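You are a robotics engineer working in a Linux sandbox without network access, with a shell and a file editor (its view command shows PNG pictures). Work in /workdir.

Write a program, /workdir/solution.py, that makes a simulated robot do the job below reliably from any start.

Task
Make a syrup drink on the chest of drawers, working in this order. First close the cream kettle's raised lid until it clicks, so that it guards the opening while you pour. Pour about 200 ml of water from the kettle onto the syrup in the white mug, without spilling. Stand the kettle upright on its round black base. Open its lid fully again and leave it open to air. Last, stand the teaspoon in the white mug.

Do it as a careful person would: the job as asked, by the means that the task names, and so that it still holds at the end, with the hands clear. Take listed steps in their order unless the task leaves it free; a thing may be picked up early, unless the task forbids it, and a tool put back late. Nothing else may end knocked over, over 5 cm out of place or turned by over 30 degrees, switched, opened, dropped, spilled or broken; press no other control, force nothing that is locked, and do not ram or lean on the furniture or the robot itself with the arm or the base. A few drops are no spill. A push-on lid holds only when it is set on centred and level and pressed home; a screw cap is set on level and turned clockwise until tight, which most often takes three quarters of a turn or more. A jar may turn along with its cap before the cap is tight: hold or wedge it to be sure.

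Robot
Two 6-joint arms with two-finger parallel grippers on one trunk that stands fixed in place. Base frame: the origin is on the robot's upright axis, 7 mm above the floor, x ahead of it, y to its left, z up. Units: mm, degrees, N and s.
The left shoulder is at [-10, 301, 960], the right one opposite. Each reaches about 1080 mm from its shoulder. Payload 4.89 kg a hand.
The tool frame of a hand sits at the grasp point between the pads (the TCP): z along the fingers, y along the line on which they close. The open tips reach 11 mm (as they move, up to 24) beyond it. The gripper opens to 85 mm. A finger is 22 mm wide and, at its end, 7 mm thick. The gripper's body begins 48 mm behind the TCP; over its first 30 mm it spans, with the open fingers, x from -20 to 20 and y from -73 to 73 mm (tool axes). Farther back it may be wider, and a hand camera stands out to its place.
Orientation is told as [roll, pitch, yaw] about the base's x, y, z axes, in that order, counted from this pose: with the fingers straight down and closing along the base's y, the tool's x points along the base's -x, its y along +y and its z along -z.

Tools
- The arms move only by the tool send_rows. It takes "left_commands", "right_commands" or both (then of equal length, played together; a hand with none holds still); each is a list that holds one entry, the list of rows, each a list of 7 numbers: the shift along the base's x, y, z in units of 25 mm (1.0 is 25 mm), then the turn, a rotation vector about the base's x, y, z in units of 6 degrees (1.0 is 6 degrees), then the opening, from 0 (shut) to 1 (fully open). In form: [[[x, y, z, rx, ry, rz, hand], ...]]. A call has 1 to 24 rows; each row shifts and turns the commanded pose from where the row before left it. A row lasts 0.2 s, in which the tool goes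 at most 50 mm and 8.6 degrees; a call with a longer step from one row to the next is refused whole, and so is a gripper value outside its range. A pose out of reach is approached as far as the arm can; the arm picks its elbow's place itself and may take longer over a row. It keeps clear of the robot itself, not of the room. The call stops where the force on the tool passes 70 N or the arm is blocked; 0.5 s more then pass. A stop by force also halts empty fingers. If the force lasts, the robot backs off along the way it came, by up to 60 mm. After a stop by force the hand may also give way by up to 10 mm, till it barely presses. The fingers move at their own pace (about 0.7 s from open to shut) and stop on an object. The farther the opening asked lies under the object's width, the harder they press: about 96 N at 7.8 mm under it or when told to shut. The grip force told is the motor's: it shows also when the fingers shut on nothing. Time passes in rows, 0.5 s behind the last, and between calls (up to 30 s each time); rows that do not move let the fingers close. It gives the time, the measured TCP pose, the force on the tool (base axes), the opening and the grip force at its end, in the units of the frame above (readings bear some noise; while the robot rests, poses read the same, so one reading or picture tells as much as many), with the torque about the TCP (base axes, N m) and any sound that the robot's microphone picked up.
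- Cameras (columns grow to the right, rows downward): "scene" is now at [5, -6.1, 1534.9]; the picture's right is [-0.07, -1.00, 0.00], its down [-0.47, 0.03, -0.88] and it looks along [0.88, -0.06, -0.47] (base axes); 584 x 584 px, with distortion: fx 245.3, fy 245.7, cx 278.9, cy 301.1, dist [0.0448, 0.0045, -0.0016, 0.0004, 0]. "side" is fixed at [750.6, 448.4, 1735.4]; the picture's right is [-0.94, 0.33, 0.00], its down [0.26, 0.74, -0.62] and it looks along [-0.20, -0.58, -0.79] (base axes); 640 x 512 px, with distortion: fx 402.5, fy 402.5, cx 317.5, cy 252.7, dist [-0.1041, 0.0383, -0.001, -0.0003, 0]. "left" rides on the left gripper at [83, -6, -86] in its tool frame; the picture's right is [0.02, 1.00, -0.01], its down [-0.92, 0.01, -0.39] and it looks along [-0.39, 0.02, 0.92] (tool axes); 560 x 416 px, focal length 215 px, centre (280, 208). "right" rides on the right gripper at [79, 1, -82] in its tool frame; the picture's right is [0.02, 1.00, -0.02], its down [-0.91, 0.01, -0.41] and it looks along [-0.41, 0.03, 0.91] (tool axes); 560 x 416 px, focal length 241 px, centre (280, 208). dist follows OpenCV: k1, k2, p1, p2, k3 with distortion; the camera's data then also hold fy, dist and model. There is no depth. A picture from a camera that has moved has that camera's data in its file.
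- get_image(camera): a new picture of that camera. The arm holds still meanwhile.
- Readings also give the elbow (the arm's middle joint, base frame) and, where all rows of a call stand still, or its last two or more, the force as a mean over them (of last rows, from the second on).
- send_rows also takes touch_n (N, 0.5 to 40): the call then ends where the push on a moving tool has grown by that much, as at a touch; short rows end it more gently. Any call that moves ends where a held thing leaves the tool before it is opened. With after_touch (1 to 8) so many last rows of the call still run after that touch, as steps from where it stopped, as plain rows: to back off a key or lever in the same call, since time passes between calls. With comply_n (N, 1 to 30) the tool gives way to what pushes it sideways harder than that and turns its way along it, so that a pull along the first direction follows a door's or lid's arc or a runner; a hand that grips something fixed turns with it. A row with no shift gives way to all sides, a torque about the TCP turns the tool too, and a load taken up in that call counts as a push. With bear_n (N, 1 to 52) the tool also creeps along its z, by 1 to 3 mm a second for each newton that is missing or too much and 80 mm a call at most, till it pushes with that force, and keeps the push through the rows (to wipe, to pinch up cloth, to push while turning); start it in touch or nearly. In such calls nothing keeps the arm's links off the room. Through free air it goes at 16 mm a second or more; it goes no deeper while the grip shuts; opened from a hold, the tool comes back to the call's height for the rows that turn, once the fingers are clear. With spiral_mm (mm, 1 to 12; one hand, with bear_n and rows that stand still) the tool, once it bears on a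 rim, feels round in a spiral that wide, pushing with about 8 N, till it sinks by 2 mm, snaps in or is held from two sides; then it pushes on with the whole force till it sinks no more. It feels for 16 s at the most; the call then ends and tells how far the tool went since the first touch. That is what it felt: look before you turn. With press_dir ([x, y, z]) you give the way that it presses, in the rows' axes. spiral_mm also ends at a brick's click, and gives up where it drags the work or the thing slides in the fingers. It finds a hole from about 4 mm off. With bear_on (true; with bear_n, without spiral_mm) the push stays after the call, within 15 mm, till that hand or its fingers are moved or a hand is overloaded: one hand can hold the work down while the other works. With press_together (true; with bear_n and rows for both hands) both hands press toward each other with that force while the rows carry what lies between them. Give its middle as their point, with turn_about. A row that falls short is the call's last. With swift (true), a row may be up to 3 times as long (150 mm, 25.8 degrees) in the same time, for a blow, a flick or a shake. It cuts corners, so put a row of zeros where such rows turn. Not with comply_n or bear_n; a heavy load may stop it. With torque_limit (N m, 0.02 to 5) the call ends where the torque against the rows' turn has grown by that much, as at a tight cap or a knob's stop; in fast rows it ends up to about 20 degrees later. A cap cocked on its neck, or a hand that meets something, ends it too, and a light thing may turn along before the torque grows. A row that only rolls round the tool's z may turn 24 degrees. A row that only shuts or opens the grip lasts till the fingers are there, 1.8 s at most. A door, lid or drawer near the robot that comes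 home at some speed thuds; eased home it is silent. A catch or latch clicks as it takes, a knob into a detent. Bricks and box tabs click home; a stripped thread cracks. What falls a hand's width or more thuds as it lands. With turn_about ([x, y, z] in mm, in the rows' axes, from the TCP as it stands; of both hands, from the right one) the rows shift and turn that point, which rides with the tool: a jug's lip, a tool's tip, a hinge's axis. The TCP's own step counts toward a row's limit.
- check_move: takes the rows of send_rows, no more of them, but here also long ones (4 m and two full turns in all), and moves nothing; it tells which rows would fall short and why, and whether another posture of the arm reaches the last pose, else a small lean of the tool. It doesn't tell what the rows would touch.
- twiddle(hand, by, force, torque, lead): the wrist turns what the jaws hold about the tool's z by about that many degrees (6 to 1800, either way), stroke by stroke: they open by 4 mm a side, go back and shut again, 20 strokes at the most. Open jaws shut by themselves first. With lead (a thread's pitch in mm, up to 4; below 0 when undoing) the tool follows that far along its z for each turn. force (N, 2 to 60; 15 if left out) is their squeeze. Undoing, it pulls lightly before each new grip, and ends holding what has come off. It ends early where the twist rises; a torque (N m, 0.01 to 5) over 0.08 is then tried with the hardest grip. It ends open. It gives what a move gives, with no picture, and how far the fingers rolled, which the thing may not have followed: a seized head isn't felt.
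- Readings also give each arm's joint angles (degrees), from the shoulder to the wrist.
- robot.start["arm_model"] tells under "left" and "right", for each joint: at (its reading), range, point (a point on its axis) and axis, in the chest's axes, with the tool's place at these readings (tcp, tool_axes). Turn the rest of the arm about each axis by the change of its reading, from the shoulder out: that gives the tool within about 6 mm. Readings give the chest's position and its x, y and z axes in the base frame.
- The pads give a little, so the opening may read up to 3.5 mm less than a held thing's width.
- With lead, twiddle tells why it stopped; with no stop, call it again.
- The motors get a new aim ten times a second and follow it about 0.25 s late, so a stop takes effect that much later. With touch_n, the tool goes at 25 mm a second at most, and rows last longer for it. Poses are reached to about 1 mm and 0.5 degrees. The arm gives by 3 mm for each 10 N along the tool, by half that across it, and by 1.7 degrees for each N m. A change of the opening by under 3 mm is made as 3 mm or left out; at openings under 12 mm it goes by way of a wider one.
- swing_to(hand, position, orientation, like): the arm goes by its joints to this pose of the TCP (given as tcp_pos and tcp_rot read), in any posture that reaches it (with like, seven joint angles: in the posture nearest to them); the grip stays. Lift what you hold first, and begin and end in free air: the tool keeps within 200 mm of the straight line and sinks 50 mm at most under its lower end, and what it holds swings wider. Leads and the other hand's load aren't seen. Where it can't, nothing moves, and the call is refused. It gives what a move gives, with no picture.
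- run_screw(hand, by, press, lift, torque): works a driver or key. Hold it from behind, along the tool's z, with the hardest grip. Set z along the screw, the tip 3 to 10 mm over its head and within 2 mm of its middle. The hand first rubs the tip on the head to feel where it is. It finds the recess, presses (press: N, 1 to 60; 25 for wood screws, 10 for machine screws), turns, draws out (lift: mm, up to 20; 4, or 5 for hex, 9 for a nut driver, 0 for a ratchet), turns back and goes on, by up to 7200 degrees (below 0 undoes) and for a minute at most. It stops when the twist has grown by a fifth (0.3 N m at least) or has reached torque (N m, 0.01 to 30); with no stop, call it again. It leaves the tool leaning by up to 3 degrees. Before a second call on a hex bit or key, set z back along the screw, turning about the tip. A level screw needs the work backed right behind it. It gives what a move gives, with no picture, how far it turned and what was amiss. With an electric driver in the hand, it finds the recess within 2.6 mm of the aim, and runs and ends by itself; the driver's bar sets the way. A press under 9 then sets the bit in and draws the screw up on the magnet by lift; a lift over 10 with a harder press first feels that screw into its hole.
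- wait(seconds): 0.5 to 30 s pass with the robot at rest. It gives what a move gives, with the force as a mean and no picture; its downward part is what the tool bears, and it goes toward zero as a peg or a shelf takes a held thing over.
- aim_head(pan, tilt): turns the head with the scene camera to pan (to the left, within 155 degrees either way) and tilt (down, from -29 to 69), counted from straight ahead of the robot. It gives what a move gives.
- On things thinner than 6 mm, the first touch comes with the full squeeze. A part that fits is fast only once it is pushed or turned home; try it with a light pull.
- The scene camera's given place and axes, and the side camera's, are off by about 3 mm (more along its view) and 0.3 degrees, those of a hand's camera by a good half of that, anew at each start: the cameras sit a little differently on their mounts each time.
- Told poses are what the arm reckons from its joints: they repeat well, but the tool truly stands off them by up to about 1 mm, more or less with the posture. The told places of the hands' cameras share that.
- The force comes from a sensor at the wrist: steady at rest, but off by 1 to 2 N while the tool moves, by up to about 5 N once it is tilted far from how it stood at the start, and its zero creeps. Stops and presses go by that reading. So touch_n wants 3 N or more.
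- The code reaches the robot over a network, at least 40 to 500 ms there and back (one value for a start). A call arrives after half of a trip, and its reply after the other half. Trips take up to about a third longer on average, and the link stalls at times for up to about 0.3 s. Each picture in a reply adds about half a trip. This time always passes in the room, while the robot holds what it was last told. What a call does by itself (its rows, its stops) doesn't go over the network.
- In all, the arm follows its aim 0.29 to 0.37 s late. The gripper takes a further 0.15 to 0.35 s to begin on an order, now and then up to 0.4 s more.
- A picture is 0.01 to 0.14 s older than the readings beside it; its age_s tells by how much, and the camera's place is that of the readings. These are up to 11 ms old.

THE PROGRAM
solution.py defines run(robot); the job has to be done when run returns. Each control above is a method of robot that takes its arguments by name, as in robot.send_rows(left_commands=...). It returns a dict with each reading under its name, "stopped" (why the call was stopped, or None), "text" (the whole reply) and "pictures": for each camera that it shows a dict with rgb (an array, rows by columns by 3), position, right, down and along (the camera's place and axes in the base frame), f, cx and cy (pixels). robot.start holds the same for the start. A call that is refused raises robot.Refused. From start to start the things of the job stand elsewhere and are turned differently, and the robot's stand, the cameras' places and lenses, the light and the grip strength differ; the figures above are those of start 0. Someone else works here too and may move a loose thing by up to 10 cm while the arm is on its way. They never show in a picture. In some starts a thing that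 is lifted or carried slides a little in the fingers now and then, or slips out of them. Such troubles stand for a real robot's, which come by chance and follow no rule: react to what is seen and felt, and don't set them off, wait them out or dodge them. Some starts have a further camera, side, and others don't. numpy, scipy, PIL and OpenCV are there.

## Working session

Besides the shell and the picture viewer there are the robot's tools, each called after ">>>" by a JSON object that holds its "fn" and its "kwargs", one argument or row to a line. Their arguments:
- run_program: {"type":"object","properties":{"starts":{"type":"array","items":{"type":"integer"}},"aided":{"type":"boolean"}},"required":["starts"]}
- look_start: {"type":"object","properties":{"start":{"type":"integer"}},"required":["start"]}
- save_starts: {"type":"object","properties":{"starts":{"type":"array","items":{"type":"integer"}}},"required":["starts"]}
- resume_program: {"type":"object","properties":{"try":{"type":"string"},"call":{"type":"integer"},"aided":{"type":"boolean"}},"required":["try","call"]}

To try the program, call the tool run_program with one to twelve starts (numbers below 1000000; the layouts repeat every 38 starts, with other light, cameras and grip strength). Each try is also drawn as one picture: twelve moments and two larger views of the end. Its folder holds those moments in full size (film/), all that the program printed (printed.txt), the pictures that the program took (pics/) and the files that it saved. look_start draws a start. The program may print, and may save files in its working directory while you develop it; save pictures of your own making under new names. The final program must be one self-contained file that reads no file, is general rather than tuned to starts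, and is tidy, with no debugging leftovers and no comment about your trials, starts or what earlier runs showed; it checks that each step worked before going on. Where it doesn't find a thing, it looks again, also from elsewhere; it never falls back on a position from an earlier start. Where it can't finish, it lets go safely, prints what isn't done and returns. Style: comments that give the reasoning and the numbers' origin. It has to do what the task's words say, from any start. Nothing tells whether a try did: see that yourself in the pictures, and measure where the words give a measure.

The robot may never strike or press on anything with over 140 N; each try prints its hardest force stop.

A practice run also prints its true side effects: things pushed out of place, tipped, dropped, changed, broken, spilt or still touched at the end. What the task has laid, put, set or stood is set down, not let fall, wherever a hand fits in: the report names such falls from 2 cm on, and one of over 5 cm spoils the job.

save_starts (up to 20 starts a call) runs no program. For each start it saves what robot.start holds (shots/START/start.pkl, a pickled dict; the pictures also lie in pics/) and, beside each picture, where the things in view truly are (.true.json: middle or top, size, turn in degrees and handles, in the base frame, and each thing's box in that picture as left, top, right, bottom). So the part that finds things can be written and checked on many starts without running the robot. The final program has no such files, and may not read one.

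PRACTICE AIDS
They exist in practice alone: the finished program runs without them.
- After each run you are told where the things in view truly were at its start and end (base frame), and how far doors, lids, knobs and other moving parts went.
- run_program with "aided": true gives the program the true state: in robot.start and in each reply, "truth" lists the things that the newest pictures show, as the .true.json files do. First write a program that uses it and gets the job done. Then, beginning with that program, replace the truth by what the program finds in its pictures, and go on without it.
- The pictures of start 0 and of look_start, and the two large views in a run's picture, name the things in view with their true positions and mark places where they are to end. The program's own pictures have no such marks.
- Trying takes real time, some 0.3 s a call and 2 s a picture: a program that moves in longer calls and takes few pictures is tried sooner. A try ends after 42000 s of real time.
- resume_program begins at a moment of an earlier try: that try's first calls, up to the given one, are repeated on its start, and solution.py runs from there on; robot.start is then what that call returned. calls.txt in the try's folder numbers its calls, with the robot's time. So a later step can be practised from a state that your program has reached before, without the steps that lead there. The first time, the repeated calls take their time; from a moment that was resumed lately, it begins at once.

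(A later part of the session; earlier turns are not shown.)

```bash
cd /workdir && wc -l src/*.py && cat src/g_job.py
```

```text
   84 src/a_geom.py
  167 src/b_arm.py
  189 src/c_view.py
  333 src/d_things.py
  125 src/e_room.py
  154 src/f_worker.py
  696 src/g_job.py
 1748 total
# ---------------------------------------------------------------------------
# The job. The right hand works the lid and carries the kettle; the left hand
# watches the mug, steadies the kettle and sets the spoon.
# ---------------------------------------------------------------------------

WATER = 200.0  # ml
ML_PER_DEGREE = 24.0  # about the most that the running kettle gives for more tilt, from its length and bore
POUR_TILTS = np.arange(40.0, 91, 5)  # full, it would run from about 50 degrees on; level, it is all but empty
HIGHEST_FALL = 65.0  # from the lip to the rim; from any higher, the stream could miss the mug
GRIP_POINT = np.array([-122.5, 0, 132])  # high on the handle's straight part
# Yaw and dip of the fingers. From the robot's side and nearly level, pouring is a roll
# of the wrist. The further grips let the spout point further away from the robot.
HANDLE_GRIPS = ((-90, 12), (-80, 10), (-70, 10), (-60, 12))
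SAG_PER_MM = 2.1  # degrees that the handle turns between the 22 mm pads as it prises them apart
BALANCED = 57.0  # the tilt at which its weight hangs under the grip, so that it sags no more
CATCH_FORCE = 63.0  # N: a catch takes up to 49 at the knob and more beside it; 70 stop the arm
ARM_STIFFNESS = 1.7  # N per mm asked for, at the fingertips of a nearly level hand
KETTLE_OPENING, SPOON_OPENING = 50.0, 24.0
# Shifts of the tool that take the fingers clear. The knob's is slanted: straight
# back from the raised lid, the arm would come within 10 mm of the wall.
KNOB_STANDOFF, HANDLE_STANDOFF = shift((17, 0, -45)), shift((0, 0, -85))


class Job(Worker):
    def __init__(self, robot):
        super().__init__(robot)
        self.standoff = None  # the way out, while the right fingers are at the kettle's knob or handle
        self.hold = None  # the held kettle's pose in the right tool's frame, without sag
        self.tight_gap = self.worst_sag = 0.0
        self.seat = None  # the kettle's pose on its base
        self.syrup = None  # the level in the mug before pouring
        self.poured = 0.0
        self.pour_yaw = None
        self.spoon_grip = None  # the left tool's pose in the held spoon's frame

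    # --- The lid -------------------------------------------------------------

    def knob_grip(self, angle):
        """The fingertips on the knob, from the robot's side. Dipping 35 degrees
        clears the lid, and keeps the wrist off the wall when the lid is up."""
        kettle = self.room.kettle
        shut = tool_pose(KNOB * kettle.scale, -90, 35, (4, 0, 14))
        return kettle.pose @ turn(-Y * angle, HINGE * kettle.scale) @ shut

    def swing_lid(self, angle, spin=25):
        self.move("right", [self.knob_grip(step) for step in np.linspace(self.room.lid, angle, 30)], spin=spin)
        self.room.set_lid(angle)

    def take(self, grip, standoff, width):
        """Grips a part of the kettle, after a last look from just short of it."""
        kettle = self.room.kettle
        self.travel("right", grip @ standoff, KETTLE_OPENING)
        seen = kettle.fitted(self.look(*CAMERAS), upright(10, 5, 2))
        log('take', round(seen.match, 2), seen.at(GRIP_POINT) - kettle.at(GRIP_POINT))
        if seen.match < 0.55 or np.linalg.norm(seen.at(GRIP_POINT) - kettle.at(GRIP_POINT)) > 7:
            raise Disturbed("the kettle was moved")
        self.standoff = standoff
        self.move("right", [grip], speed=60)
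        if abs(self.arms.grip("right", 0) - width * kettle.scale) > 5:
            raise Disturbed("the fingers missed the kettle")
        # The shutting fingers pull the hand over to where the kettle truly is.
        pull = difference(grip, self.arms.measured("right"))[0] @ grip[:3, 1]
        kettle.pose = shift(pull * grip[:3, 1]) @ kettle.pose

    def leave_kettle(self):
        self.arms.grip("right", KETTLE_OPENING - 3)
        clear = self.arms.pose["right"] @ self.standoff
        self.hold = self.standoff = None
        self.move("right", [clear], speed=80)

    def read_lid(self):
        self.travel("right", self.knob_grip(LID_OPEN) @ KNOB_STANDOFF, KETTLE_OPENING)
        view, = self.look("right")
        angle = lid_angle(view, self.room.kettle.fitted([view], upright(8, 3, 1)))
        log('lid', angle, round(DBG[-1], 2))
        self.room.set_lid(LID_OPEN if angle > LID_OPEN - 3.5 else angle)  # within the camera's error of the stop

    def close_lid(self):
        self.read_lid()
        self.arms.clicked &= self.room.lid == 0
        self.take(self.knob_grip(self.room.lid), KNOB_STANDOFF, KNOB_WIDTH)
        self.swing_lid(min(self.room.lid, LID_AJAR))
        free = self.arms.force("right")[2]
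        for _ in range(26):
            if self.arms.clicked or self.arms.force("right")[2] - free > CATCH_FORCE:
                break
            self.move("right", [shift(-2 * Z) @ self.arms.pose["right"]], speed=20)
        # Easing up any further could pull a weak catch open again.
        self.move("right", [shift(-1.5 * Z) @ self.arms.measured("right")], speed=30)
        self.room.set_lid(0.0)
        self.leave_kettle()
        if not self.arms.clicked:
            raise Disturbed("the lid did not click")

    def open_lid(self):
        if not self.kettle_seated():
            self.seat_kettle()
        if self.room.lid < LID_OPEN:
            self.take(self.knob_grip(self.room.lid), KNOB_STANDOFF, KNOB_WIDTH)
            if self.room.lid == 0:
                self.unlatch()
            self.swing_lid(LID_OPEN - 6)
            self.swing_lid(LID_OPEN + 2.5, spin=4)  # a stiff hinge feels like the stop, so it is eased 3 mm past it
            self.leave_kettle()
            self.read_lid()
        if self.room.lid < LID_OPEN:
            raise Disturbed("the lid is not fully open")
        if not self.kettle_seated():
            self.seat_kettle()
            self.read_lid()
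            raise Disturbed("the kettle had come off its base")

    def unlatch(self):
        """The catch may hold five times the kettle's weight, so the shut left fingers
        bear on the spout, just clear of the lid, until the lid has proved free."""
        kettle = self.room.kettle
        rests = [kettle.pose @ tool_pose(np.array([70, 12, RIM_HEIGHT]) * kettle.scale, yaw, dip, (11, 0, 16))
                 for dip in (22, 28, 38) for yaw in (180, 170, -170, 160, -160)]
        rest = max(rests, key=lambda pose: min(self.gap("left", pose, 0, ("kettle",)), 15))
        log('rests', [round(max(-99, self.gap("left", pose, 0, ("kettle",)))) for pose in rests])
        clear = shift(15 * Z) @ backed(rest, 50)
        self.travel("left", clear, 0)
        self.move("left", [shift(8 * Z) @ rest], speed=60)
        try:
            self.pull_knob(rest)
        except Disturbed:
            self.swing_lid(0)
            self.leave_kettle()
            raise
        finally:
            self.move("left", [shift(8 * Z) @ rest], speed=60)
            self.move("left", [clear], speed=80)
        self.overlook()

    def pull_knob(self, rest):
        """Pulls ever harder. Pull and press are 50 mm apart and would tip the kettle off its base
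        if its foot bore nothing. So the left hand presses harder than the right one pulls, and
        both slant their force by about 20 degrees, along the knob's arc, which halves that lever."""
        arms, along = self.arms, self.room.kettle.pose[:3, :3] @ (-0.35, 0, 1)
        free, start = {hand: arms.force(hand)[2] for hand in HANDS}, arms.measured("right")[2, 3]
        self.move("left", [rest], speed=20)
        hardest = 0.0
        for _ in range(50):
            press, pull = arms.force("left")[2] - free["left"], free["right"] - arms.force("right")[2]
            risen, sunk = arms.measured("right")[2, 3] - start, rest[2, 3] - arms.measured("left")[2, 3]
            log('pull', round(pull, 1), round(press, 1), round(risen, 1), round(sunk, 1))
            hardest = max(hardest, pull)
            if risen > 4 or sunk > 6 or pull > CATCH_FORCE:  # while the catch holds, the knob gives 2 mm at most
                break
            missing = np.clip(1.5 * pull + 5, 12, CATCH_FORCE - 2) - press
            steps = {"left": -np.clip(1 + missing / ARM_STIFFNESS, 0, 3), "right": 2 if missing < 4 else 0}
            arms.send({hand: [shift(steps[hand] * along) @ arms.pose[hand]] for hand in HANDS})
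        self.look("right")
        if risen < 4 or pull > max(17, 0.7 * hardest):  # when the catch gives, the pull falls off
            raise Disturbed("the catch did not open")
        arms.send({"left": [shift(-3 * Z) @ arms.measured("left")], "right": [shift(Z) @ arms.measured("right")]})
        self.room.set_lid(np.degrees(risen / (KNOB - HINGE)[0]))
        # Fingers that slide on a latched knob rise too. But 35 mm further on they have either lost it or pull hard.
        for _ in range(2):
            self.swing_lid(self.room.lid + 13)
            log('freed', free["right"] - arms.force("right")[2])
            if arms.gap("right") < KNOB_WIDTH - 5 or free["right"] - arms.force("right")[2] > 14:
                raise Disturbed("the catch did not open")

    # --- Carrying the kettle -------------------------------------------------

    def handle_grip(self, yaw, dip):
        point = GRIP_POINT * self.room.scale
        return self.room.kettle.pose @ turn(HANDLE_LEAN * Y, point) @ tool_pose(point, yaw, dip, (0, 0, 3))

    def sag(self):
        """The kettle's weight prises a weak grip open, and it hangs forward by this angle."""
        if self.hold is None or self.room.kettle.moved(self.arms.pose["right"] @ self.hold).tilt > BALANCED:
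            return 0.0
        return SAG_PER_MM * max(self.arms.gap("right") - self.tight_gap, 0)

    def nod(self, angle):
        return turn(angle * Y, GRIP_POINT * self.room.scale)

    def tool_for(self, pose):
        return pose @ np.linalg.inv(self.hold @ self.nod(self.sag()))

    def held_balls(self, pose):
        """The room that the kettle takes at this pose, however it may sag on the way."""
        kettle = self.room.kettle.moved(pose)
        nods = (-self.sag(), self.worst_sag - self.sag()) if kettle.tilt < BALANCED else (-self.sag(), 0)
        return np.vstack([kettle_balls(kettle.moved(pose @ self.nod(nod)), 0) for nod in set(np.round(nods))])

    def carry(self, poses, speed=90, spin=18):
        """Moves the held kettle through these poses of its own."""
        stopped = self.arms.move("right", [self.tool_for(pose) for pose in poses], speed, spin)
        self.worst_sag = max(self.worst_sag, self.sag())
        self.room.kettle.pose = self.arms.pose["right"] @ self.hold @ self.nod(self.sag())
        if self.arms.gap("right") < HANDLE_RADIUS or "left the tool" in (stopped or ""):
            self.hold = None
            raise Disturbed("the kettle slipped out of the hand")
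        if stopped:
            raise Disturbed(f"the kettle was stopped: {stopped}")

    def see_hold(self, views, lifted=True):
        """Measures how the kettle now sits in the hand; tells whether it was seen.
        Between the pads it can only slide and swivel. Once it is balanced, its tilt
        is taken from the arm alone: a degree too much would be 20 ml."""
        kettle, tool = self.room.kettle, self.arms.pose["right"]
        freedom = (10 if lifted else 1, 2, 4, 5, 5, 4 * (kettle.tilt < BALANCED - 15), 0)
        slides = [np.eye(4), shift(12 * X)] + [turn(angle * axis) for axis in (X, Y) for angle in (-6, 6)]
        fits = [kettle.moved(tool @ slide @ np.linalg.inv(tool) @ kettle.pose).fitted(views, freedom, frame=tool)
                for slide in (slides if lifted else slides[:1])]
        fits[0].match += 0.03  # in doubt, it has not slid
        seen = best_match(fits, 0.5)
        if seen is None:
            log('hold not seen')
            return False
        log('hold', round(seen.match, 2), seen.at(LIP) - kettle.at(LIP), HOLDERR(seen))
        kettle.pose = seen.pose
        self.hold = np.linalg.inv(self.arms.pose["right"]) @ seen.pose @ self.nod(-self.sag())
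        return True

    def arm_rise(self, pose):
        """How much too low the arm is with the held kettle at this pose; None if it cannot be there."""
        balls = None if self.hold is None else self.body("right", self.tool_for(pose), 2 * HANDLE_RADIUS)
        return None if balls is None else self.room.rise(balls, 8)

    def kettle_way(self, goal):
        """Poses that lead to the goal as low as the things in between allow."""
        middle = shift(100 * Z)
        poses = [between(self.room.kettle.pose @ middle, goal @ middle, share) @ shift(-100 * Z)
                 for share in np.linspace(0, 1, 21)]
        rises = [max(self.room.rise(self.held_balls(pose), 14), self.arm_rise(pose) or 0) for pose in poses]
        rises = ndimage.uniform_filter1d(ndimage.maximum_filter1d(rises, 5), 3)
        return [shift(rise * Z) @ pose for rise, pose in zip(rises, poses)] + [goal]

    def lift_kettle(self, grip):
        self.overlook()
        self.take(grip, HANDLE_STANDOFF, 2 * HANDLE_RADIUS)
        self.tight_gap = self.arms.gap("right")
        self.hold = np.linalg.inv(self.arms.pose["right"]) @ self.room.kettle.pose
        # The seat is measured just as the kettle will be on its return, so the cameras' errors cancel.
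        self.see_hold(self.look(*CAMERAS), lifted=False)
        start = self.room.kettle.pose
        if self.seat is None:
            self.seat = start if self.room.kettle_raised() else self.room.seat()
        for rise in (4, 8, 12, 16, 22, 28, 28, 28):  # short steps keep it level on the base's plug as it sags
            if self.room.kettle.place[2] < start[2, 3] + 26:
                self.carry([shift(rise * Z) @ start], speed=30)

    def landing(self):
        """The pose in which the kettle meets its base. If it has swivelled in the grip so far
        that the wrist would meet the top, it leans away and lands on the far edge of its foot."""
        axis, scale = unit(self.hold[1, :3] * (1, 1, 0)), self.room.scale
        lean = next((lean for lean in range(0, 25, 2)
                     if self.arm_rise(self.seat @ turn(lean * axis, GRIP_POINT * scale)) == 0), 0)
        log('lean', lean)
        return self.seat @ turn(lean * axis, body_radius(0) * scale * np.cross(axis, Z))

    def carry_home(self):
        """Rights the kettle and holds it just over its base."""
        tilts = POUR_TILTS[POUR_TILTS < self.room.kettle.tilt - 3]
        if len(tilts):
            self.carry([self.pour_pose(self.pour_yaw, tilt) for tilt in tilts[::-1]])
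        self.carry(self.kettle_way(shift(28 * Z) @ self.landing()))

    def lower_kettle(self):
        kettle, landing = self.room.kettle, self.landing()
        self.carry([shift(12 * Z) @ landing], speed=30)
        for _ in range(3):  # the noise of the force may end a try early
< truncated lines 276-428 >
...ok(*CAMERAS))
        self.pour_yaw = next((yaw for _, yaw in self.pour_yaws() if self.can_pour(yaw, self.hold)), None)
        if self.pour_yaw is None:
            self.seat_kettle()
            raise Disturbed("the kettle has to be gripped anew")
        poses = [self.pour_pose(self.pour_yaw, tilt) for tilt in POUR_TILTS]
        self.watch_mug(self.kettle_way(poses[0])[::3] + poses[::2])
        self.measure_water()
        WEIGH(self)
        for share in (0.5, 1):  # with a look at the mug half way
            way = self.kettle_way(self.pour_pose(self.pour_yaw, POUR_TILTS[0]))
            self.carry(way[:int(share * len(way))])
            self.read_level()
        if not self.see_hold(self.look(*CAMERAS)):
            raise Disturbed("the kettle is not seen in the hand")

    def pour(self):
        """Tilts until the water runs, then pours in portions. After each the
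        kettle tips back a little, so that the stream stops and the level shows."""
        self.bring_kettle()
        tilt, portion = 45.0, None
        while self.poured < WATER - 6:
            before, missing = self.poured, WATER + 4 - self.poured  # a stirred-up level reads about 1 mm high
            if portion is None:  # it has not run yet
                step = min(5 if tilt < 64 else 3, 1 + missing / 50)
            else:  # the stream dies away so slowly that a quarter of the last portion is still to come
                step = np.clip((missing - portion / 4) / (ML_PER_DEGREE * self.room.scale**3), 0, 3.5)
                step = max(step, 1.0) if portion < 5 else step
            tilt += step
            if tilt > POUR_TILTS[-1] + 4:
                raise Unfinished(f"the kettle is empty after {self.poured:.0f} ml")
            self.tip(tilt)
            if portion is None:
                level = self.read_level()
                if level is not None and level < self.room.level + 2:
                    self.see_hold(self.look(*HANDS))
                    continue
            self.let_run(missing)
            self.tip(tilt - 6, spin=15)
            self.measure_water()
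            self.see_hold(self.look(*HANDS))
            if portion is not None or self.poured > before + 8:
                portion = self.poured - before
        self.carry_home()
        self.measure_water()
        print(f"Poured {self.poured:.0f} ml.")
        WEIGH(self)

    # --- The spoon -----------------------------------------------------------

    def spoon_stands(self, grip):
        """Ways to stand the spoon, taken at `grip`, on the mug's floor, the best
        first: merit, tool pose with the tip over the mug's middle, final pose."""
        room, stands = self.room, []
        tip = spoon_point(SPOON_HALF) * room.scale
        for yaw, slope in itertools.product(range(0, 360, 15), (62, 72, 84)):
            held = turn(Z * yaw) @ turn(Y * slope) @ shift(-tip) @ grip
            over = shift(room.mug.at(MUG_HEIGHT * Z) + 15 * Z) @ held
            final = shift(room.mug.at(6 * Z) + 50 * np.cos(np.radians(slope)) * heading(yaw)) @ held
            gap = min(self.gap("left", pose, SPOON_OPENING, ("spoon", "load")) for pose in (over, final, backed(final, 60)))
            if gap > 4:
                joints = joints_for("left", final)
                spare = np.minimum(joints - JOINT_RANGE[:, 0], JOINT_RANGE[:, 1] - joints).min()
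                arm = self.gap("left", final, SPOON_OPENING, ("spoon", "load", "mug"))
                stands.append((min(gap, 10) + min(arm, 35) / 2 + min(spare, 30) / 5 - abs(slope - 72) / 5, over, final))
        return sorted(stands, key=lambda stand: -stand[0])

    def grip_gap(self, pose):
        return min(self.gap("left", backed(pose, distance), SPOON_OPENING, ("spoon", "top", "load"))
                   for distance in (0, 30, 60, 90))

    def spoon_grips(self, spoon_pose, alongs, cants=(0,)):
        """Tool poses in the spoon's frame, with their merits, the best first. The
        fingers' lowest corner meets the top at one of `alongs`. They lean along
        the spoon as far as its neighbours make them."""
        grips = []
        for along, lean, cant, flip in itertools.product(alongs, range(-34, 51, 12), cants, (180, 0)):
            corner = (11 * np.sign(lean), 0, 24)
            grip = turn(X * cant) @ tool_pose(along * self.room.scale * X, 0, 90 - lean, corner) @ turn(Z * flip)
            gap = self.grip_gap(spoon_pose @ grip)
            if gap > -3:
                grips.append((min(gap, 20) - abs(lean - 14) / 10 - abs(cant) / 2, grip))
        return sorted(grips, key=lambda option: -option[0])

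    def plan_spoon_grip(self, spoon_pose):
        """A grip far enough up the handle for the fingers to end above the drink, or None."""
        options = []
        for merit, grip in self.spoon_grips(spoon_pose, (-36,)):
            if merit > 4 and len(options) < 5:
                options += [(merit + stand[0] / 2, grip) for stand in self.spoon_stands(grip)[:1]]
        return max(options, key=lambda option: option[0])[1] if options else None

    def fingers_down(self, pose):
        """Finds the top with the left fingertips, by feel, near this pose."""
        self.move("left", [shift(7 * Z) @ pose], speed=50)
        for _ in range(3):  # the noise of the force may end a try early
            above = self.arms.pose["left"][2, 3] - pose[2, 3]
            if above > 3:
                self.arms.feel("left", -(above + 8) * Z, 5, step=1.0)
        self.move("left", [shift(0.6 * Z) @ self.arms.measured("left")])  # the tips go that much further as they shut

    def pick_spoon(self):
        room = self.room
        self.scan(lambda seen: room.update(seen) and room.find_spoon(seen))
        if room.spoon is None:
            raise Unfinished("the spoon was not found")
        grip = self.plan_spoon_grip(room.spoon.pose)
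        if grip is None:
            # Any grip will do to fetch it out. Only the neck lies high enough for canted fingers.
            grips = self.spoon_grips(room.spoon.pose, (-16, -36)) + self.spoon_grips(room.spoon.pose, (2,), (0, -12, 12))
            if not grips:
                raise Unfinished("there is no room to take the spoon")
            grip = max(grips, key=lambda option: option[0])[1]
        log('grip', grip[:3, 3], grip[:3, 2].round(2).tolist(), round(grip[1, 1]), round(self.grip_gap(room.spoon.pose @ grip)))
        self.travel("left", backed(room.spoon.pose @ grip, 90), SPOON_OPENING + 10)
        for distance in (90, 40):
            self.move("left", [backed(room.spoon.pose @ grip, distance)], speed=80)
            seen = room.spoon.fitted(self.look("left"), upright(4, 3, 1), (8, 6, 4, 2.5, 2))
            log('spoon', round(seen.match, 2), *difference(room.spoon.pose, seen.pose))
            if seen.match < 0.5 or np.linalg.norm(seen.place - room.spoon.place) > 8:
                raise Disturbed("the spoon was moved")
            room.spoon = seen
        self.arms.opening["left"] = SPOON_OPENING
        self.fingers_down(room.spoon.pose @ grip)
        self.arms.grip("left", 0)
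        middles = apply(np.linalg.inv(grip), spoon_point(np.linspace(-60, 56, 6)) * room.scale)
        self.load["left"], self.spoon_grip, room.spoon = np.c_[middles, np.full(6, 14)], grip, None
        self.move("left", [shift(10 * Z) @ backed(self.arms.pose["left"], 25)], speed=50)
        if not self.holds_spoon():
            raise Disturbed("the fingers missed the spoon")

    def holds_spoon(self):
        if not 1.5 < self.arms.gap("left") < 13:  # the handle is 5 to 10 mm wide
            self.load["left"], self.spoon_grip = np.zeros((0, 4)), None
        return self.spoon_grip is not None

    def release_spoon(self):
        self.arms.grip("left", SPOON_OPENING)
        self.load["left"], self.spoon_grip = np.zeros((0, 4)), None
        self.move("left", [backed(self.arms.pose["left"], 60)], speed=80)

    def lay_spoon(self):
        """Lays the held spoon where there is most room, turned so that it is easy to take."""
        room = self.room
        places = apply(room.top, grid(np.arange(-140, 141, 20), np.arange(-100, 321, 20), 0).reshape(-1, 3) * room.scale)
        free = np.array([room.gap(np.r_[place, 0][None], ("top",)) for place in places])
        for place, yaw in itertools.product(places[peaks(places, free, 6, 60)], sorted(range(-180, 180, 30), key=abs)):
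            pose = shift(place) @ turn(Z * yaw) @ self.spoon_grip
            if (self.grip_gap(pose) > 15 and self.plan_spoon_grip(shift(place) @ turn(Z * yaw)) is not None
                    and self.route("left", shift(40 * Z) @ pose)):
                log('lay', place, yaw)
                self.travel("left", shift(40 * Z) @ pose)
                self.fingers_down(pose)
                return self.release_spoon()
        raise Unfinished("there is no free place for the spoon")

    def watch_spoon(self, way, final):
        """Sets the right camera clear of the left arm's way, where least of the mug will be hidden."""
        room, options = self.room, []
        arms = [self.body("left", pose, SPOON_OPENING) for pose in [final, *way[::-3], backed(final, 60)]]
        screen = np.vstack([*arms[:2], kettle_balls(room.kettle, room.lid)])
        outline = room.mug.at(ring(MUG_RADIUS, [[0], [MUG_HEIGHT]], ROUND))
        sight = unit((-0.23, 0, 1))  # well between the picture's edge and the fingers
        for yaw, dip, distance in itertools.product(range(20, 81, 15), (50, 62, 74), (450, 570, 690)):
            pose = tool_pose(room.mug.place, yaw, dip, HAND_CAMERA + distance * sight)
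            if self.gap("right", pose) > 25 and ball_gap(self.body("right", pose), np.vstack(arms)) > 40:
                options.append((hidden(outline, apply(pose, HAND_CAMERA), screen).mean() + distance / 2000, pose))
        for _, pose in sorted(options, key=lambda option: option[0]):
            if self.route("right", pose):
                log('eye', (len(options), round(float(_), 2)))
                return self.travel("right", pose)

    def mug_in_place(self):
        mug, views = self.room.mug, self.room.behind(self.look("right", "left", "scene"), "kettle")
        fits = [mug.fitted(some, upright(6), (9, 6, 4, 2.5, 2)) for some in (views[:1], views)]
        log('mug', *[(round(float(fit.match), 2), (fit.place - mug.place).round(1).tolist()) for fit in fits])
        return any(fit.match > 0.6 and np.linalg.norm(fit.place - mug.place) < 7 for fit in fits)

    def stand_spoon(self):
        self.travel("right", PARKED["right"], FULL_OPENING)
        if self.room.spoon is None and not self.holds_spoon() and self.spoon_is_in():
            return  # it has slipped in by itself
        for _ in range(3):
            if not self.holds_spoon():
                self.pick_spoon()
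            stand = next((stand for stand in self.spoon_stands(self.spoon_grip)[:6] if self.route("left", stand[1])), None)
            if stand is not None:
                break
            self.lay_spoon()
        else:
            raise Unfinished("the spoon cannot be brought to the mug")
        _, over, final = stand
        way = self.route("left", over)
        self.watch_spoon(way, final)
        self.move("left", way)
        for checked_twice in (False, True):  # low down the hand may hide the mug; then it rises for another look
            if not self.mug_in_place():
                raise Disturbed("the mug was moved")
            self.arms.feel("left", final[:3, 3] + 12 * Z - over[:3, 3], 6, step=5.0)
            above = self.arms.pose["left"][2, 3] - final[2, 3]
            if above < 25 and self.holds_spoon() and (checked_twice or self.mug_in_place()):
                break
            self.move("left", [over], speed=60)
            if checked_twice or not self.holds_spoon():
                raise Disturbed("the spoon missed the mug")
        self.arms.feel("left", -(above + 3) * Z, 3, step=1.0)
        self.release_spoon()
        self.travel("right", PARKED["right"])
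        if not self.spoon_is_in():
            raise Disturbed("the spoon does not stand in the mug")

    def spoon_is_in(self):
        for height, ahead in ((330, 0), (400, -60)):
            self.hover("left", tool_pose(self.room.mug.place + (ahead, 0, height)))
            view, = self.look("left")
            if spoon_in_mug(view, self.room.mug.fitted([view], upright(6)), self.room.level):
                log('in mug', DBG[-1])
                return True
        return False

    # --- Order and trouble -----------------------------------------------------

    def recover(self, step):
        """Frees the hands as far as needed and looks at the things anew."""
        room = self.room
        if self.hold is not None:
            self.see_hold(self.look(*CAMERAS))
            self.carry_home()
        if self.hold is not None or self.holds_spoon():
            self.scan(room.update)
        elif step != self.stand_spoon:
            self.let_go()
            room.kettle, _ = self.find_kettle()
            elsewhere = np.linalg.norm(room.kettle.place - room.seat()[:3, 3]) > 15
            if elsewhere and room.kettle_raised() and room.kettle.tilt < 1:  # the base has gone along with it
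                room.base.pose, self.seat = room.kettle.pose @ shift(-FOOT_HEIGHT * room.scale * Z), None
            self.read_lid()

    def let_go(self):
        """Sets down what is held and takes the hands off it."""
        if self.hold is not None:
            self.carry_home()
            self.lower_kettle()
        elif self.standoff is not None:
            self.leave_kettle()
        if self.holds_spoon():
            self.lay_spoon()

    def clear_hands(self):
        self.let_go()
        for hand in reversed(HANDS):
            self.travel(hand, PARKED[hand], FULL_OPENING)

    def insist(self, step, tries=7):
        for attempt in range(tries):
            try:
                if attempt and self.room is not None and step != self.clear_hands:
                    self.recover(step)
                log('==', step.__name__); self.robot.tag = step.__name__[:5]
                return step()
            except Disturbed as trouble:
                print(f"Trouble: {trouble}.")
        raise Unfinished(f"it failed {tries} times")

    def work(self):
        steps = [(self.survey, "find the things"), (self.close_lid, "close the lid"), (self.pour, "pour the water"),
                 (self.seat_kettle, "stand the kettle on its base"), (self.open_lid, "open the lid"),
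                 (self.stand_spoon, "stand the spoon in the mug")]
        steps = [s for s in steps if s[0].__name__ not in SKIP]
        for remaining in (steps, [(self.clear_hands, "take the hands clear")]):
            try:
                while remaining:
                    self.insist(remaining[0][0])
                    remaining.pop(0)
            except (Unfinished, self.robot.Refused) as trouble:
                print(f"Not done: {', '.join(name for _, name in remaining)} ({trouble}).")
```

```bash
cd /workdir && cut -c1-220 runs/022_start237/log.txt | head -150
```

```text
== survey
  #1 176.8 l [419.5, 379.5, 1280.0] F [-0.1, -0.2, 0.1] g 85.3 0
  #2 180.8 r [399.9, -379.0, 1280.2] F [0.4, -0.1, 0.0] g 85.3 0
  #7 188.0 l [706.3, 163.3, 1214.3] F [-0.1, 0.4, -0.4] g 85.3 0
  #9 191.7 r [706.6, -94.4, 1214.0] F [-0.7, -0.5, -0.5] g 85.3 0
  #11 194.2 r [636.7, -165.2, 1119.8] F [0.9, -0.9, 0.5] g 85.3 0
  #13 197.8 l [654.7, 338.0, 1209.0] F [-0.3, 0.0, 0.4] g 85.3 0
  #15 200.1 l [671.8, 148.0, 1207.8] F [-0.6, 0.7, 0.0] g 85.3 0
== open_lid
seat 0.92 [-0.7  0.9  0.3] 0.8
  #20 205.8 r [732.4, -90.1, 1071.9] F [1.7, -2.0, 1.1] g 50.4 0
take 0.94 [-2.4  0.2  0.7]
  #24 207.9 r [779.7, -86.1, 1060.1] F [0.3, -1.5, 0.0] g 50.4 0
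  #25 209.6 r [779.6, -86.1, 1060.2] F [0.33, -1.37, 0.08] g 23.7 30
rests [25, 20, 25, 4, 21, 23, 23, 23, 23, 14, 21, 22, 13, 23, 4]
  #26 214.4 l [766.1, 27.5, 1069.7] F [0.4, 0.0, -1.7] g 0.0 24
  #27 216.1 l [769.5, -18.2, 1044.5] F [0.7, 0.2, -1.9] g 0.0 24
  #28 217.2 l [769.4, -18.0, 1039.7] F [0.4, 0.6, 7.0] g 0.0 25
pull 0.4 8.9 0.0 -3.1
  #29 218.0 l [769.1, -18.1, 1039.6] F [1.4, -1.1, 11.2] g 0.0 24
  #29 218.0 r [779.3, -86.4, 1060.1] F [-1.6, -1.5, -3.2] g 23.7 30
pull 3.3 13.1 0.0 -3.0
  #30 218.9 l [769.5, -17.9, 1039.5] F [1.7, -2.6, 13.2] g 0.0 24
  #30 218.9 r [779.7, -86.4, 1060.3] F [-1.1, -0.6, -6.9] g 23.7 30
pull 7.0 15.1 0.2 -2.9
  #31 219.7 l [769.0, -18.2, 1039.5] F [2.5, -3.4, 15.3] g 0.0 24
  #31 219.7 r [779.3, -86.8, 1060.2] F [-2.6, 2.4, -9.7] g 23.7 30
pull 9.8 17.2 0.1 -2.9
  #32 220.6 l [769.1, -18.0, 1039.4] F [1.9, -4.1, 20.0] g 0.0 25
  #32 220.6 r [779.5, -86.7, 1060.3] F [-2.9, 3.0, -12.8] g 23.7 30
pull 12.9 21.9 0.2 -2.8
  #33 221.5 l [768.7, -17.9, 1039.4] F [5.3, -8.0, 26.1] g 0.0 24
  #33 221.5 r [779.4, -86.6, 1060.5] F [-3.2, 6.1, -16.7] g 23.7 30
pull 16.8 28.0 0.4 -2.8
  #34 222.3 l [768.7, -18.0, 1039.3] F [4.0, -10.4, 29.5] g 0.0 25
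  #34 222.3 r [779.3, -86.8, 1060.6] F [-0.3, 9.7, -21.5] g 23.7 30
pull 21.6 31.4 0.5 -2.7
  #35 223.2 l [768.2, -17.5, 1039.2] F [5.0, -10.1, 36.3] g 0.0 25
  #35 223.2 r [778.9, -86.3, 1061.0] F [-2.8, 8.6, -20.6] g 23.7 30
pull 20.7 38.2 0.9 -2.6
  #36 224.1 l [768.2, -17.4, 1039.2] F [5.6, -11.0, 36.5] g 0.0 24
  #36 224.1 r [779.0, -86.3, 1061.1] F [-4.8, 10.3, -24.5] g 23.7 30
pull 24.6 38.4 1.0 -2.6
  #37 224.9 l [767.9, -16.9, 1039.1] F [6.4, -15.5, 41.7] g 0.0 25
  #37 224.9 r [778.6, -86.1, 1061.3] F [-4.2, 13.4, -27.2] g 23.7 30
pull 27.3 43.6 1.2 -2.5
  #38 225.8 l [767.6, -16.5, 1039.0] F [7.3, -15.5, 45.7] g 0.0 24
  #38 225.8 r [778.4, -85.8, 1061.5] F [-4.1, 15.3, -31.1] g 23.7 30
pull 31.2 47.6 1.4 -2.4
  #39 226.6 l [766.9, -15.8, 1039.0] F [9.0, -18.0, 51.8] g 0.0 24
  #39 226.6 r [777.9, -85.1, 1061.9] F [-5.3, 16.6, -30.2] g 23.7 29
pull 30.3 53.7 1.8 -2.4
  #40 227.5 l [767.0, -15.9, 1039.0] F [9.4, -18.6, 51.9] g 0.0 24
  #40 227.5 r [778.1, -85.4, 1061.8] F [-5.3, 18.3, -33.0] g 23.7 29
pull 33.1 53.8 1.7 -2.4
  #41 228.3 l [767.1, -16.1, 1038.9] F [8.7, -20.3, 56.0] g 0.0 24
  #41 228.3 r [778.2, -85.6, 1061.8] F [-5.1, 21.1, -36.6] g 23.7 30
pull 36.7 57.9 1.7 -2.3
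  #42 229.2 l [767.2, -12.7, 1038.8] F [8.1, -12.7, 59.3] g 0.0 24
  #42 229.2 r [778.8, -92.4, 1086.7] F [0.1, 6.3, 0.7] g 22.8 30
pull -0.6 61.2 26.6 -2.2
  #44 230.2 l [766.6, -11.8, 1038.7] F [3.4, 2.8, 5.2] g 0.0 24
  #44 230.2 r [779.3, -92.3, 1084.9] F [-2.1, -4.2, -6.2] g 22.8 30
  #45 232.3 r [781.5, -117.9, 1099.7] F [-1.3, -2.5, 5.3] g 23.7 29
freed -5.2
  #46 233.5 r [783.4, -135.5, 1106.3] F [0.0, -4.1, 1.4] g 23.7 30
freed -1.2999999999999998
  #47 234.4 l [769.2, -18.5, 1044.2] F [0.7, 0.2, -2.0] g 0.0 24
  #48 236.7 l [765.4, 27.4, 1069.7] F [0.7, 0.1, -2.1] g 0.0 24
  #49 241.6 l [667.9, 188.3, 1207.3] F [-0.1, 0.0, -0.4] g 85.3 0
  #50 243.4 r [787.5, -176.0, 1105.4] F [0.8, -0.6, -1.5] g 23.7 30
  #51 246.3 r [788.1, -187.6, 1103.1] F [-0.4, -0.8, 3.4] g 23.7 29
  #52 247.9 r [789.0, -187.3, 1102.1] F [0.72, -1.39, 0.43] g 47.6 0
  #53 249.4 r [743.0, -203.7, 1103.2] F [1.2, -1.1, -1.2] g 47.6 0
  #54 250.9 r [742.3, -199.7, 1104.6] F [-0.2, -1.7, -1.5] g 50.4 0
lid 77.5 0.32
  #56 254.1 l [418.6, 378.6, 1278.4] F [0.1, 0.3, 0.0] g 85.3 0
  #57 259.0 r [400.3, -378.7, 1280.4] F [-0.3, -0.3, 0.2] g 85.3 0
  #62 267.3 l [704.0, 169.4, 1212.3] F [-0.1, 0.1, -0.3] g 85.3 0
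  #64 271.1 r [705.3, -88.8, 1213.5] F [-1.0, -0.2, 0.1] g 85.3 0
  #66 273.6 r [635.1, -158.9, 1118.2] F [1.6, -1.0, 0.7] g 85.3 0
  #68 277.9 r [742.9, -196.7, 1105.4] F [-0.6, -1.6, -1.3] g 50.4 0
lid 77.0 0.3
== open_lid
seat 0.93 [-4.   6.4  1.7] 0.2
  #73 279.4 r [744.3, -194.9, 1107.5] F [0.2, -1.8, -1.6] g 50.4 0
take 0.92 [-3.8  5.8  1.2]
  #77 283.2 l [418.6, 378.9, 1280.3] F [-0.1, 0.3, -0.1] g 85.3 0
  #78 287.7 r [400.2, -377.8, 1281.0] F [-0.6, 0.6, 0.8] g 85.3 0
  #83 295.3 l [704.4, 168.5, 1212.1] F [0.0, 0.5, -0.4] g 85.3 0
  #85 299.1 r [705.3, -88.5, 1213.2] F [-0.9, -0.9, 0.2] g 85.3 0
  #87 301.6 r [635.4, -159.0, 1118.1] F [1.3, -1.6, 0.4] g 85.3 0
  #89 305.9 r [742.4, -195.2, 1106.3] F [0.0, -1.4, -1.4] g 50.4 0
lid 77.0 0.42
== open_lid
seat 0.93 [-3.8  6.4  2. ] 0.2
  #94 307.4 r [744.0, -195.0, 1107.0] F [0.0, -2.0, -1.2] g 50.4 0
take 0.92 [-4.   6.1  1.5]
  #98 311.1 l [418.4, 379.4, 1279.4] F [0.1, 0.1, -0.5] g 85.3 0
  #99 315.6 r [399.6, -377.9, 1280.5] F [-0.5, 0.0, 0.6] g 85.3 0
  #104 323.1 l [704.0, 169.3, 1213.6] F [0.0, 1.0, 0.0] g 85.3 0
  #106 326.9 r [704.3, -86.9, 1214.8] F [-0.6, 0.0, 0.5] g 85.3 0
  #108 329.5 r [634.7, -157.4, 1120.2] F [0.9, -0.7, 0.2] g 85.3 0
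  #110 333.9 r [742.5, -195.3, 1106.3] F [0.1, -1.9, -1.0] g 50.4 0
lid 76.5 0.34
== open_lid
seat 0.92 [-4.3  6.5  2.6] 0.3
  #115 335.4 r [745.2, -193.2, 1107.4] F [0.1, -1.6, -2.2] g 50.4 0
take 0.92 [-4.5  6.3  2.2]
  #119 339.0 l [418.5, 379.1, 1279.8] F [-0.4, -0.1, -0.4] g 85.3 0
  #120 343.5 r [400.2, -377.2, 1280.8] F [-1.2, 0.2, 0.1] g 85.3 0
  #125 351.0 l [705.1, 168.2, 1212.2] F [-0.4, 0.4, -0.2] g 85.3 0
  #127 354.8 r [705.2, -87.3, 1213.7] F [-0.8, -0.1, -0.5] g 85.3 0
  #129 357.3 r [635.4, -157.0, 1118.5] F [1.4, -1.5, 0.5] g 85.3 0
  #131 361.7 r [743.4, -195.3, 1106.6] F [-0.1, -1.7, -1.3] g 50.4 0
lid 77.0 0.41
== open_lid
seat 0.93 [-3.5  6.6  1.9] 0.3
  #136 363.2 r [744.0, -193.6, 1107.5] F [0.4, -2.3, -2.3] g 50.4 0
take 0.92 [-4.1  6.   1.4]
  #140 367.0 l [418.7, 379.1, 1279.9] F [0.1, 0.1, -0.3] g 85.3 0
  #141 371.5 r [400.2, -377.1, 1280.8] F [-0.5, 0.0, -0.1] g 85.3 0
  #146 379.0 l [704.1, 168.9, 1212.9] F [0.7, 0.6, -0.6] g 85.3 0
  #148 382.7 r [704.6, -86.7, 1213.8] F [-0.7, 0.4, 0.2] g 85.3 0
  #150 385.2 r [635.4, -157.5, 1119.3] F [1.8, -1.1, -0.4] g 85.3 0
  #152 389.6 r [742.7, -194.3, 1105.5] F [0.1, -1.8, -1.5] g 50.4 0
lid 77.5 0.29
== open_lid
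seat 0.92 [-4.1  6.2  2. ] 0.2
  #157 391.1 r [744.8, -193.7, 1106.6] F [1.1, -1.3, -1.7] g 50.4 0
take 0.92 [-3.8  6.1  1.6]
  #161 394.8 l [419.1, 379.3, 1279.5] F [0.1, 0.1, -0.3] g 85.3 0
  #162 399.5 r [399.8, -376.2, 1280.4] F [-0.1, 0.6, -0.3] g 85.3 0
  #167 406.8 l [702.9, 168.4, 1212.8] F [-0.1, 0.4, 0.0] g 85.3 0
  #169 410.6 r [704.1, -86.2, 1213.1] F [-1.3, 0.0, 1.0] g 85.3 0
  #171 413.1 r [634.0, -156.9, 1118.3] F [0.6, -1.3, 0.9] g 85.3 0
  #173 417.5 r [742.5, -194.3, 1105.2] F [0.5, -1.4, -0.9] g 50.4 0
lid 77.0 0.37
== open_lid
seat 0.91 [-4.   6.5  2.2] 0.2
  #178 419.3 r [743.9, -192.5, 1106.9] F [0.9, -1.5, -1.4] g 50.4 0
take 0.91 [-4.   6.3  1.7]
== clear_hands
  #182 424.3 r [399.5, -375.9, 1280.3] F [0.0, 0.2, 0.1] g 85.3 0
  #183 427.5 l [418.9, 379.4, 1279.7] F [0.2, 0.1, -0.1] g 85.3 0
```

```bash
cd /workdir && sed -n 270,432p src/g_job.py
```

```text
                kettle.pose = self.arms.pose["right"] @ self.hold @ self.nod(self.sag())
        righting = kettle.moved(self.seat).at(GRIP_POINT) - kettle.moved(landing).at(GRIP_POINT)
        if np.linalg.norm(righting) > 1:
            self.arms.grip("right", self.tight_gap - 1)  # the lightest grip, in which the handle swivels back
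            self.move("right", [shift(righting) @ self.arms.pose["right"]], speed=20)
            kettle.pose = self.seat
        self.leave_kettle()

    def seat_kettle(self):
        room = self.room
        if self.hold is None:
            self.lift_kettle(self.handle_grip(*HANDLE_GRIPS[0]))
        self.carry_home()
        self.overlook()
        views = self.look(*CAMERAS)
        self.see_hold(views)
        base = search_base(room.behind(views, "kettle", "mug", "bottle"), room.base)
        log('base', *DBG[-1])
        if base is not None and np.linalg.norm(base.place - room.base.place) > 7:
            self.seat, room.base = shift(base.place - room.base.place) @ self.seat, base
            self.carry_home()
        for _ in range(4):
            goal = shift(18 * Z) @ self.landing()
            self.carry([goal], speed=40)
            self.see_hold(self.look(*CAMERAS))
            move, rotvec = difference(room.kettle.pose, goal)
            if np.linalg.norm(move) < 2.5 and np.linalg.norm(rotvec) < 1.5:
                break
        self.lower_kettle()
        if not self.kettle_seated():
            raise Disturbed("the kettle does not sit on its base")

    def kettle_seated(self):
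        """On the plug, the foot has 6 mm of play. Beside it, it stands 7 mm higher or leans by 3 degrees."""
        room = self.room
        seen = room.kettle.fitted(self.look(*CAMERAS), (8, 8, 8, 4, 4, 4, 0))
        off = seen.at(100 * Z) - apply(room.seat() if self.seat is None else self.seat, 100 * room.scale * Z)
        log('seat', round(seen.match, 2), off, round(seen.tilt, 1))
        seated = seen.match > 0.55 and np.linalg.norm(off[:2]) < 10 and off[2] < 4 and seen.tilt < 2.5
        room.kettle.pose = shift(room.seat()[:3, 3]) @ turn(Z * seen.yaw) if seated else seen.pose
        return seated

    # --- Pouring -------------------------------------------------------------

    def pour_pose(self, yaw, tilt):
        """The lip just over the rim, short of the middle: the stream runs on by itself."""
        lip = self.room.mug.at(MUG_HEIGHT * Z) + 6 * Z - 17 * heading(yaw)
        pose = shift(lip) @ turn(Z * yaw) @ turn(Y * tilt) @ shift(-LIP * self.room.scale)
        return shift(self.room.rise(self.held_balls(pose), 9) * Z) @ pose

    def pour_yaws(self):
        """The directions of the spout in which the lip gets down to the mug, with their costs, the best first."""
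        room, turns = self.room, np.arange(-90, 71, 5)
        yaws, rim = bearing(room.top[:3, 1]) + turns, room.mug.at(MUG_HEIGHT * Z)
        falls = np.array([max(room.kettle.moved(self.pour_pose(yaw, tilt)).at(LIP)[2] for tilt in (70, 80, 90))
                          for yaw in yaws]) - rim[2]
        narrow = ndimage.maximum_filter1d(falls, 3) > HIGHEST_FALL  # there it only just passes a tall neighbour
        return sorted((cost, yaw) for cost, yaw, fall in zip(falls + 20 * narrow + np.abs(turns) / 5, yaws, falls)
                      if fall < HIGHEST_FALL)

    def can_pour(self, yaw, hold):
        poses = [self.pour_pose(yaw, tilt) for tilt in POUR_TILTS]
        return all(self.gap("right", pose @ np.linalg.inv(hold), 2 * HANDLE_RADIUS, ("kettle", "arm")) > 8
                   for pose in poses + self.kettle_way(poses[0]))

    def pouring_grip(self):
        """The grip on the handle that lets the arm pour best, even if it turns out 3 degrees askew."""
        options = [(cost + 8 * rank, yaw, angles) for cost, yaw in self.pour_yaws()
                   for rank, angles in enumerate(HANDLE_GRIPS)]
        for _, yaw, angles in sorted(options):
            grip = self.handle_grip(*angles)
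            hold = np.linalg.inv(grip) @ self.room.kettle.pose
            if (all(self.gap("right", pose, KETTLE_OPENING, ("kettle", "arm")) > 5
                    for pose in (grip, grip @ HANDLE_STANDOFF))
                    and all(self.can_pour(yaw, hold @ turn(askew * Z, GRIP_POINT)) for askew in (-3, 3))):
                log('handle', yaw, angles)
                return grip
        raise Unfinished("the kettle cannot be brought to the mug")

    def watch_mug(self, kettle_poses):
        """Sets the left camera clear of the kettle's way, 30 degrees off the
        mug's axis: from there it sees the far wall down to the syrup."""
        room, rim = self.room, self.room.mug.at(MUG_HEIGHT * Z)
        arms = [self.body("right", pose @ np.linalg.inv(self.hold), 2 * HANDLE_RADIUS) for pose in kettle_poses]
        swept = np.vstack(arms + [self.held_balls(pose) for pose in kettle_poses])
        options = []
        for side, distance, yaw, (lean, dip) in itertools.product((55, 25, 85, -10, -50), (230, 270, 320),
                                                                  range(-120, 61, 30), ((30, 105), (15, 97), (15, 113))):
            sight = -unit(heading(self.pour_yaw + side) + np.sqrt(3) * Z)
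            eye = rim - distance * sight
            pose = turn(lean * unit(np.cross(-Z, sight)), eye) @ tool_pose(eye, yaw, dip, HAND_CAMERA)
            x, _, z = sight @ pose[:3, :3]
            balls = self.body("left", pose, FULL_OPENING)
            if balls is not None and -0.42 < x / z < -0.15:  # well between the picture's edge and the fingers
                line_of_sight = np.c_[np.linspace(eye, rim - 90 * sight, 6), np.zeros(6)]
                gap = min(ball_gap(balls, swept), room.gap(np.vstack([balls, line_of_sight])))
                options.append((min(gap, 35) - distance / 20 - abs(side - 55) / 12 - abs(yaw) / 60, gap, pose))
        for _, gap, pose in sorted(options, key=lambda option: -option[0])[:6]:
            if gap > 12 and self.route("left", pose, FULL_OPENING):
                log('watch', round(gap))
                self.travel("left", pose, FULL_OPENING)
                return
        raise Unfinished("there is no place from which to watch the mug")

    def read_level(self):
        """The level in the mug; None while a stream runs, for that washes the colour out."""
        view, = self.room.behind(self.look("left"), "kettle")
        mug = self.room.mug.fitted([view], upright(6), (9, 6, 4, 2.5, 2))
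        if mug.match < 0.5 or np.linalg.norm(mug.place - self.room.mug.place) > 7:
            log('mug', mug.match, mug.place - self.room.mug.place)
            raise Disturbed("the mug was moved")
        self.room.mug = mug
        level = liquid_level(view, mug)
        log('level', round(self.room.kettle.tilt, 1), level and round(level, 1), round(mug.match, 2), round(DBG[-1], 2))
        return level

    def measure_water(self):
        for _ in range(3):
            level = self.read_level()
            if level is not None:
                if self.syrup is None:
                    self.syrup = level
                self.room.level = level
                self.poured = (level - self.syrup) * np.pi * MUG_BORE**2 * self.room.scale**3 / 1000
                log('poured', round(self.poured))
                return
            self.arms.wait(0.5)
        raise Disturbed("the level in the mug cannot be seen")

    def tip(self, tilt, spin=6):
        tilts = np.linspace(self.room.kettle.tilt, tilt, 4)[1:]
        self.carry([self.pour_pose(self.pour_yaw, step) for step in tilts], spin=spin)

    def let_run(self, amount):
        """Holds still for 3.5 s, or until this much will have run out. The wrist
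        weighs to 2 ml at rest but only to 30 ml across a move. So it counts between
        readings, and adds one and a half intervals for tipping and tipping back."""
        start, weights = self.arms.reply["t"], []
        while self.arms.reply["t"] < start + 3.5:
            self.arms.wait(0.5)
            weights.append(-self.arms.force("right")[2] / 9.81e-3)
            lost = -np.diff(weights)
            if len(lost) and lost.sum() + 1.5 * (lost[0] + lost[-1]) > amount:
                break
        log('ran', round(amount), (weights[0] - np.array(weights)).round())

    def bring_kettle(self):
        if self.hold is None:
            self.lift_kettle(self.pouring_grip())
        self.see_hold(self.look(*CAMERAS))
        self.pour_yaw = next((yaw for _, yaw in self.pour_yaws() if self.can_pour(yaw, self.hold)), None)
        if self.pour_yaw is None:
            self.seat_kettle()
            raise Disturbed("the kettle has to be gripped anew")
        poses = [self.pour_pose(self.pour_yaw, tilt) for tilt in POUR_TILTS]
        self.watch_mug(self.kettle_way(poses[0])[::3] + poses[::2])
        self.measure_water()
        WEIGH(self)
        for share in (0.5, 1):  # with a look at the mug half way
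            way = self.kettle_way(self.pour_pose(self.pour_yaw, POUR_TILTS[0]))
            self.carry(way[:int(share * len(way))])
            self.read_level()
        if not self.see_hold(self.look(*CAMERAS)):
```

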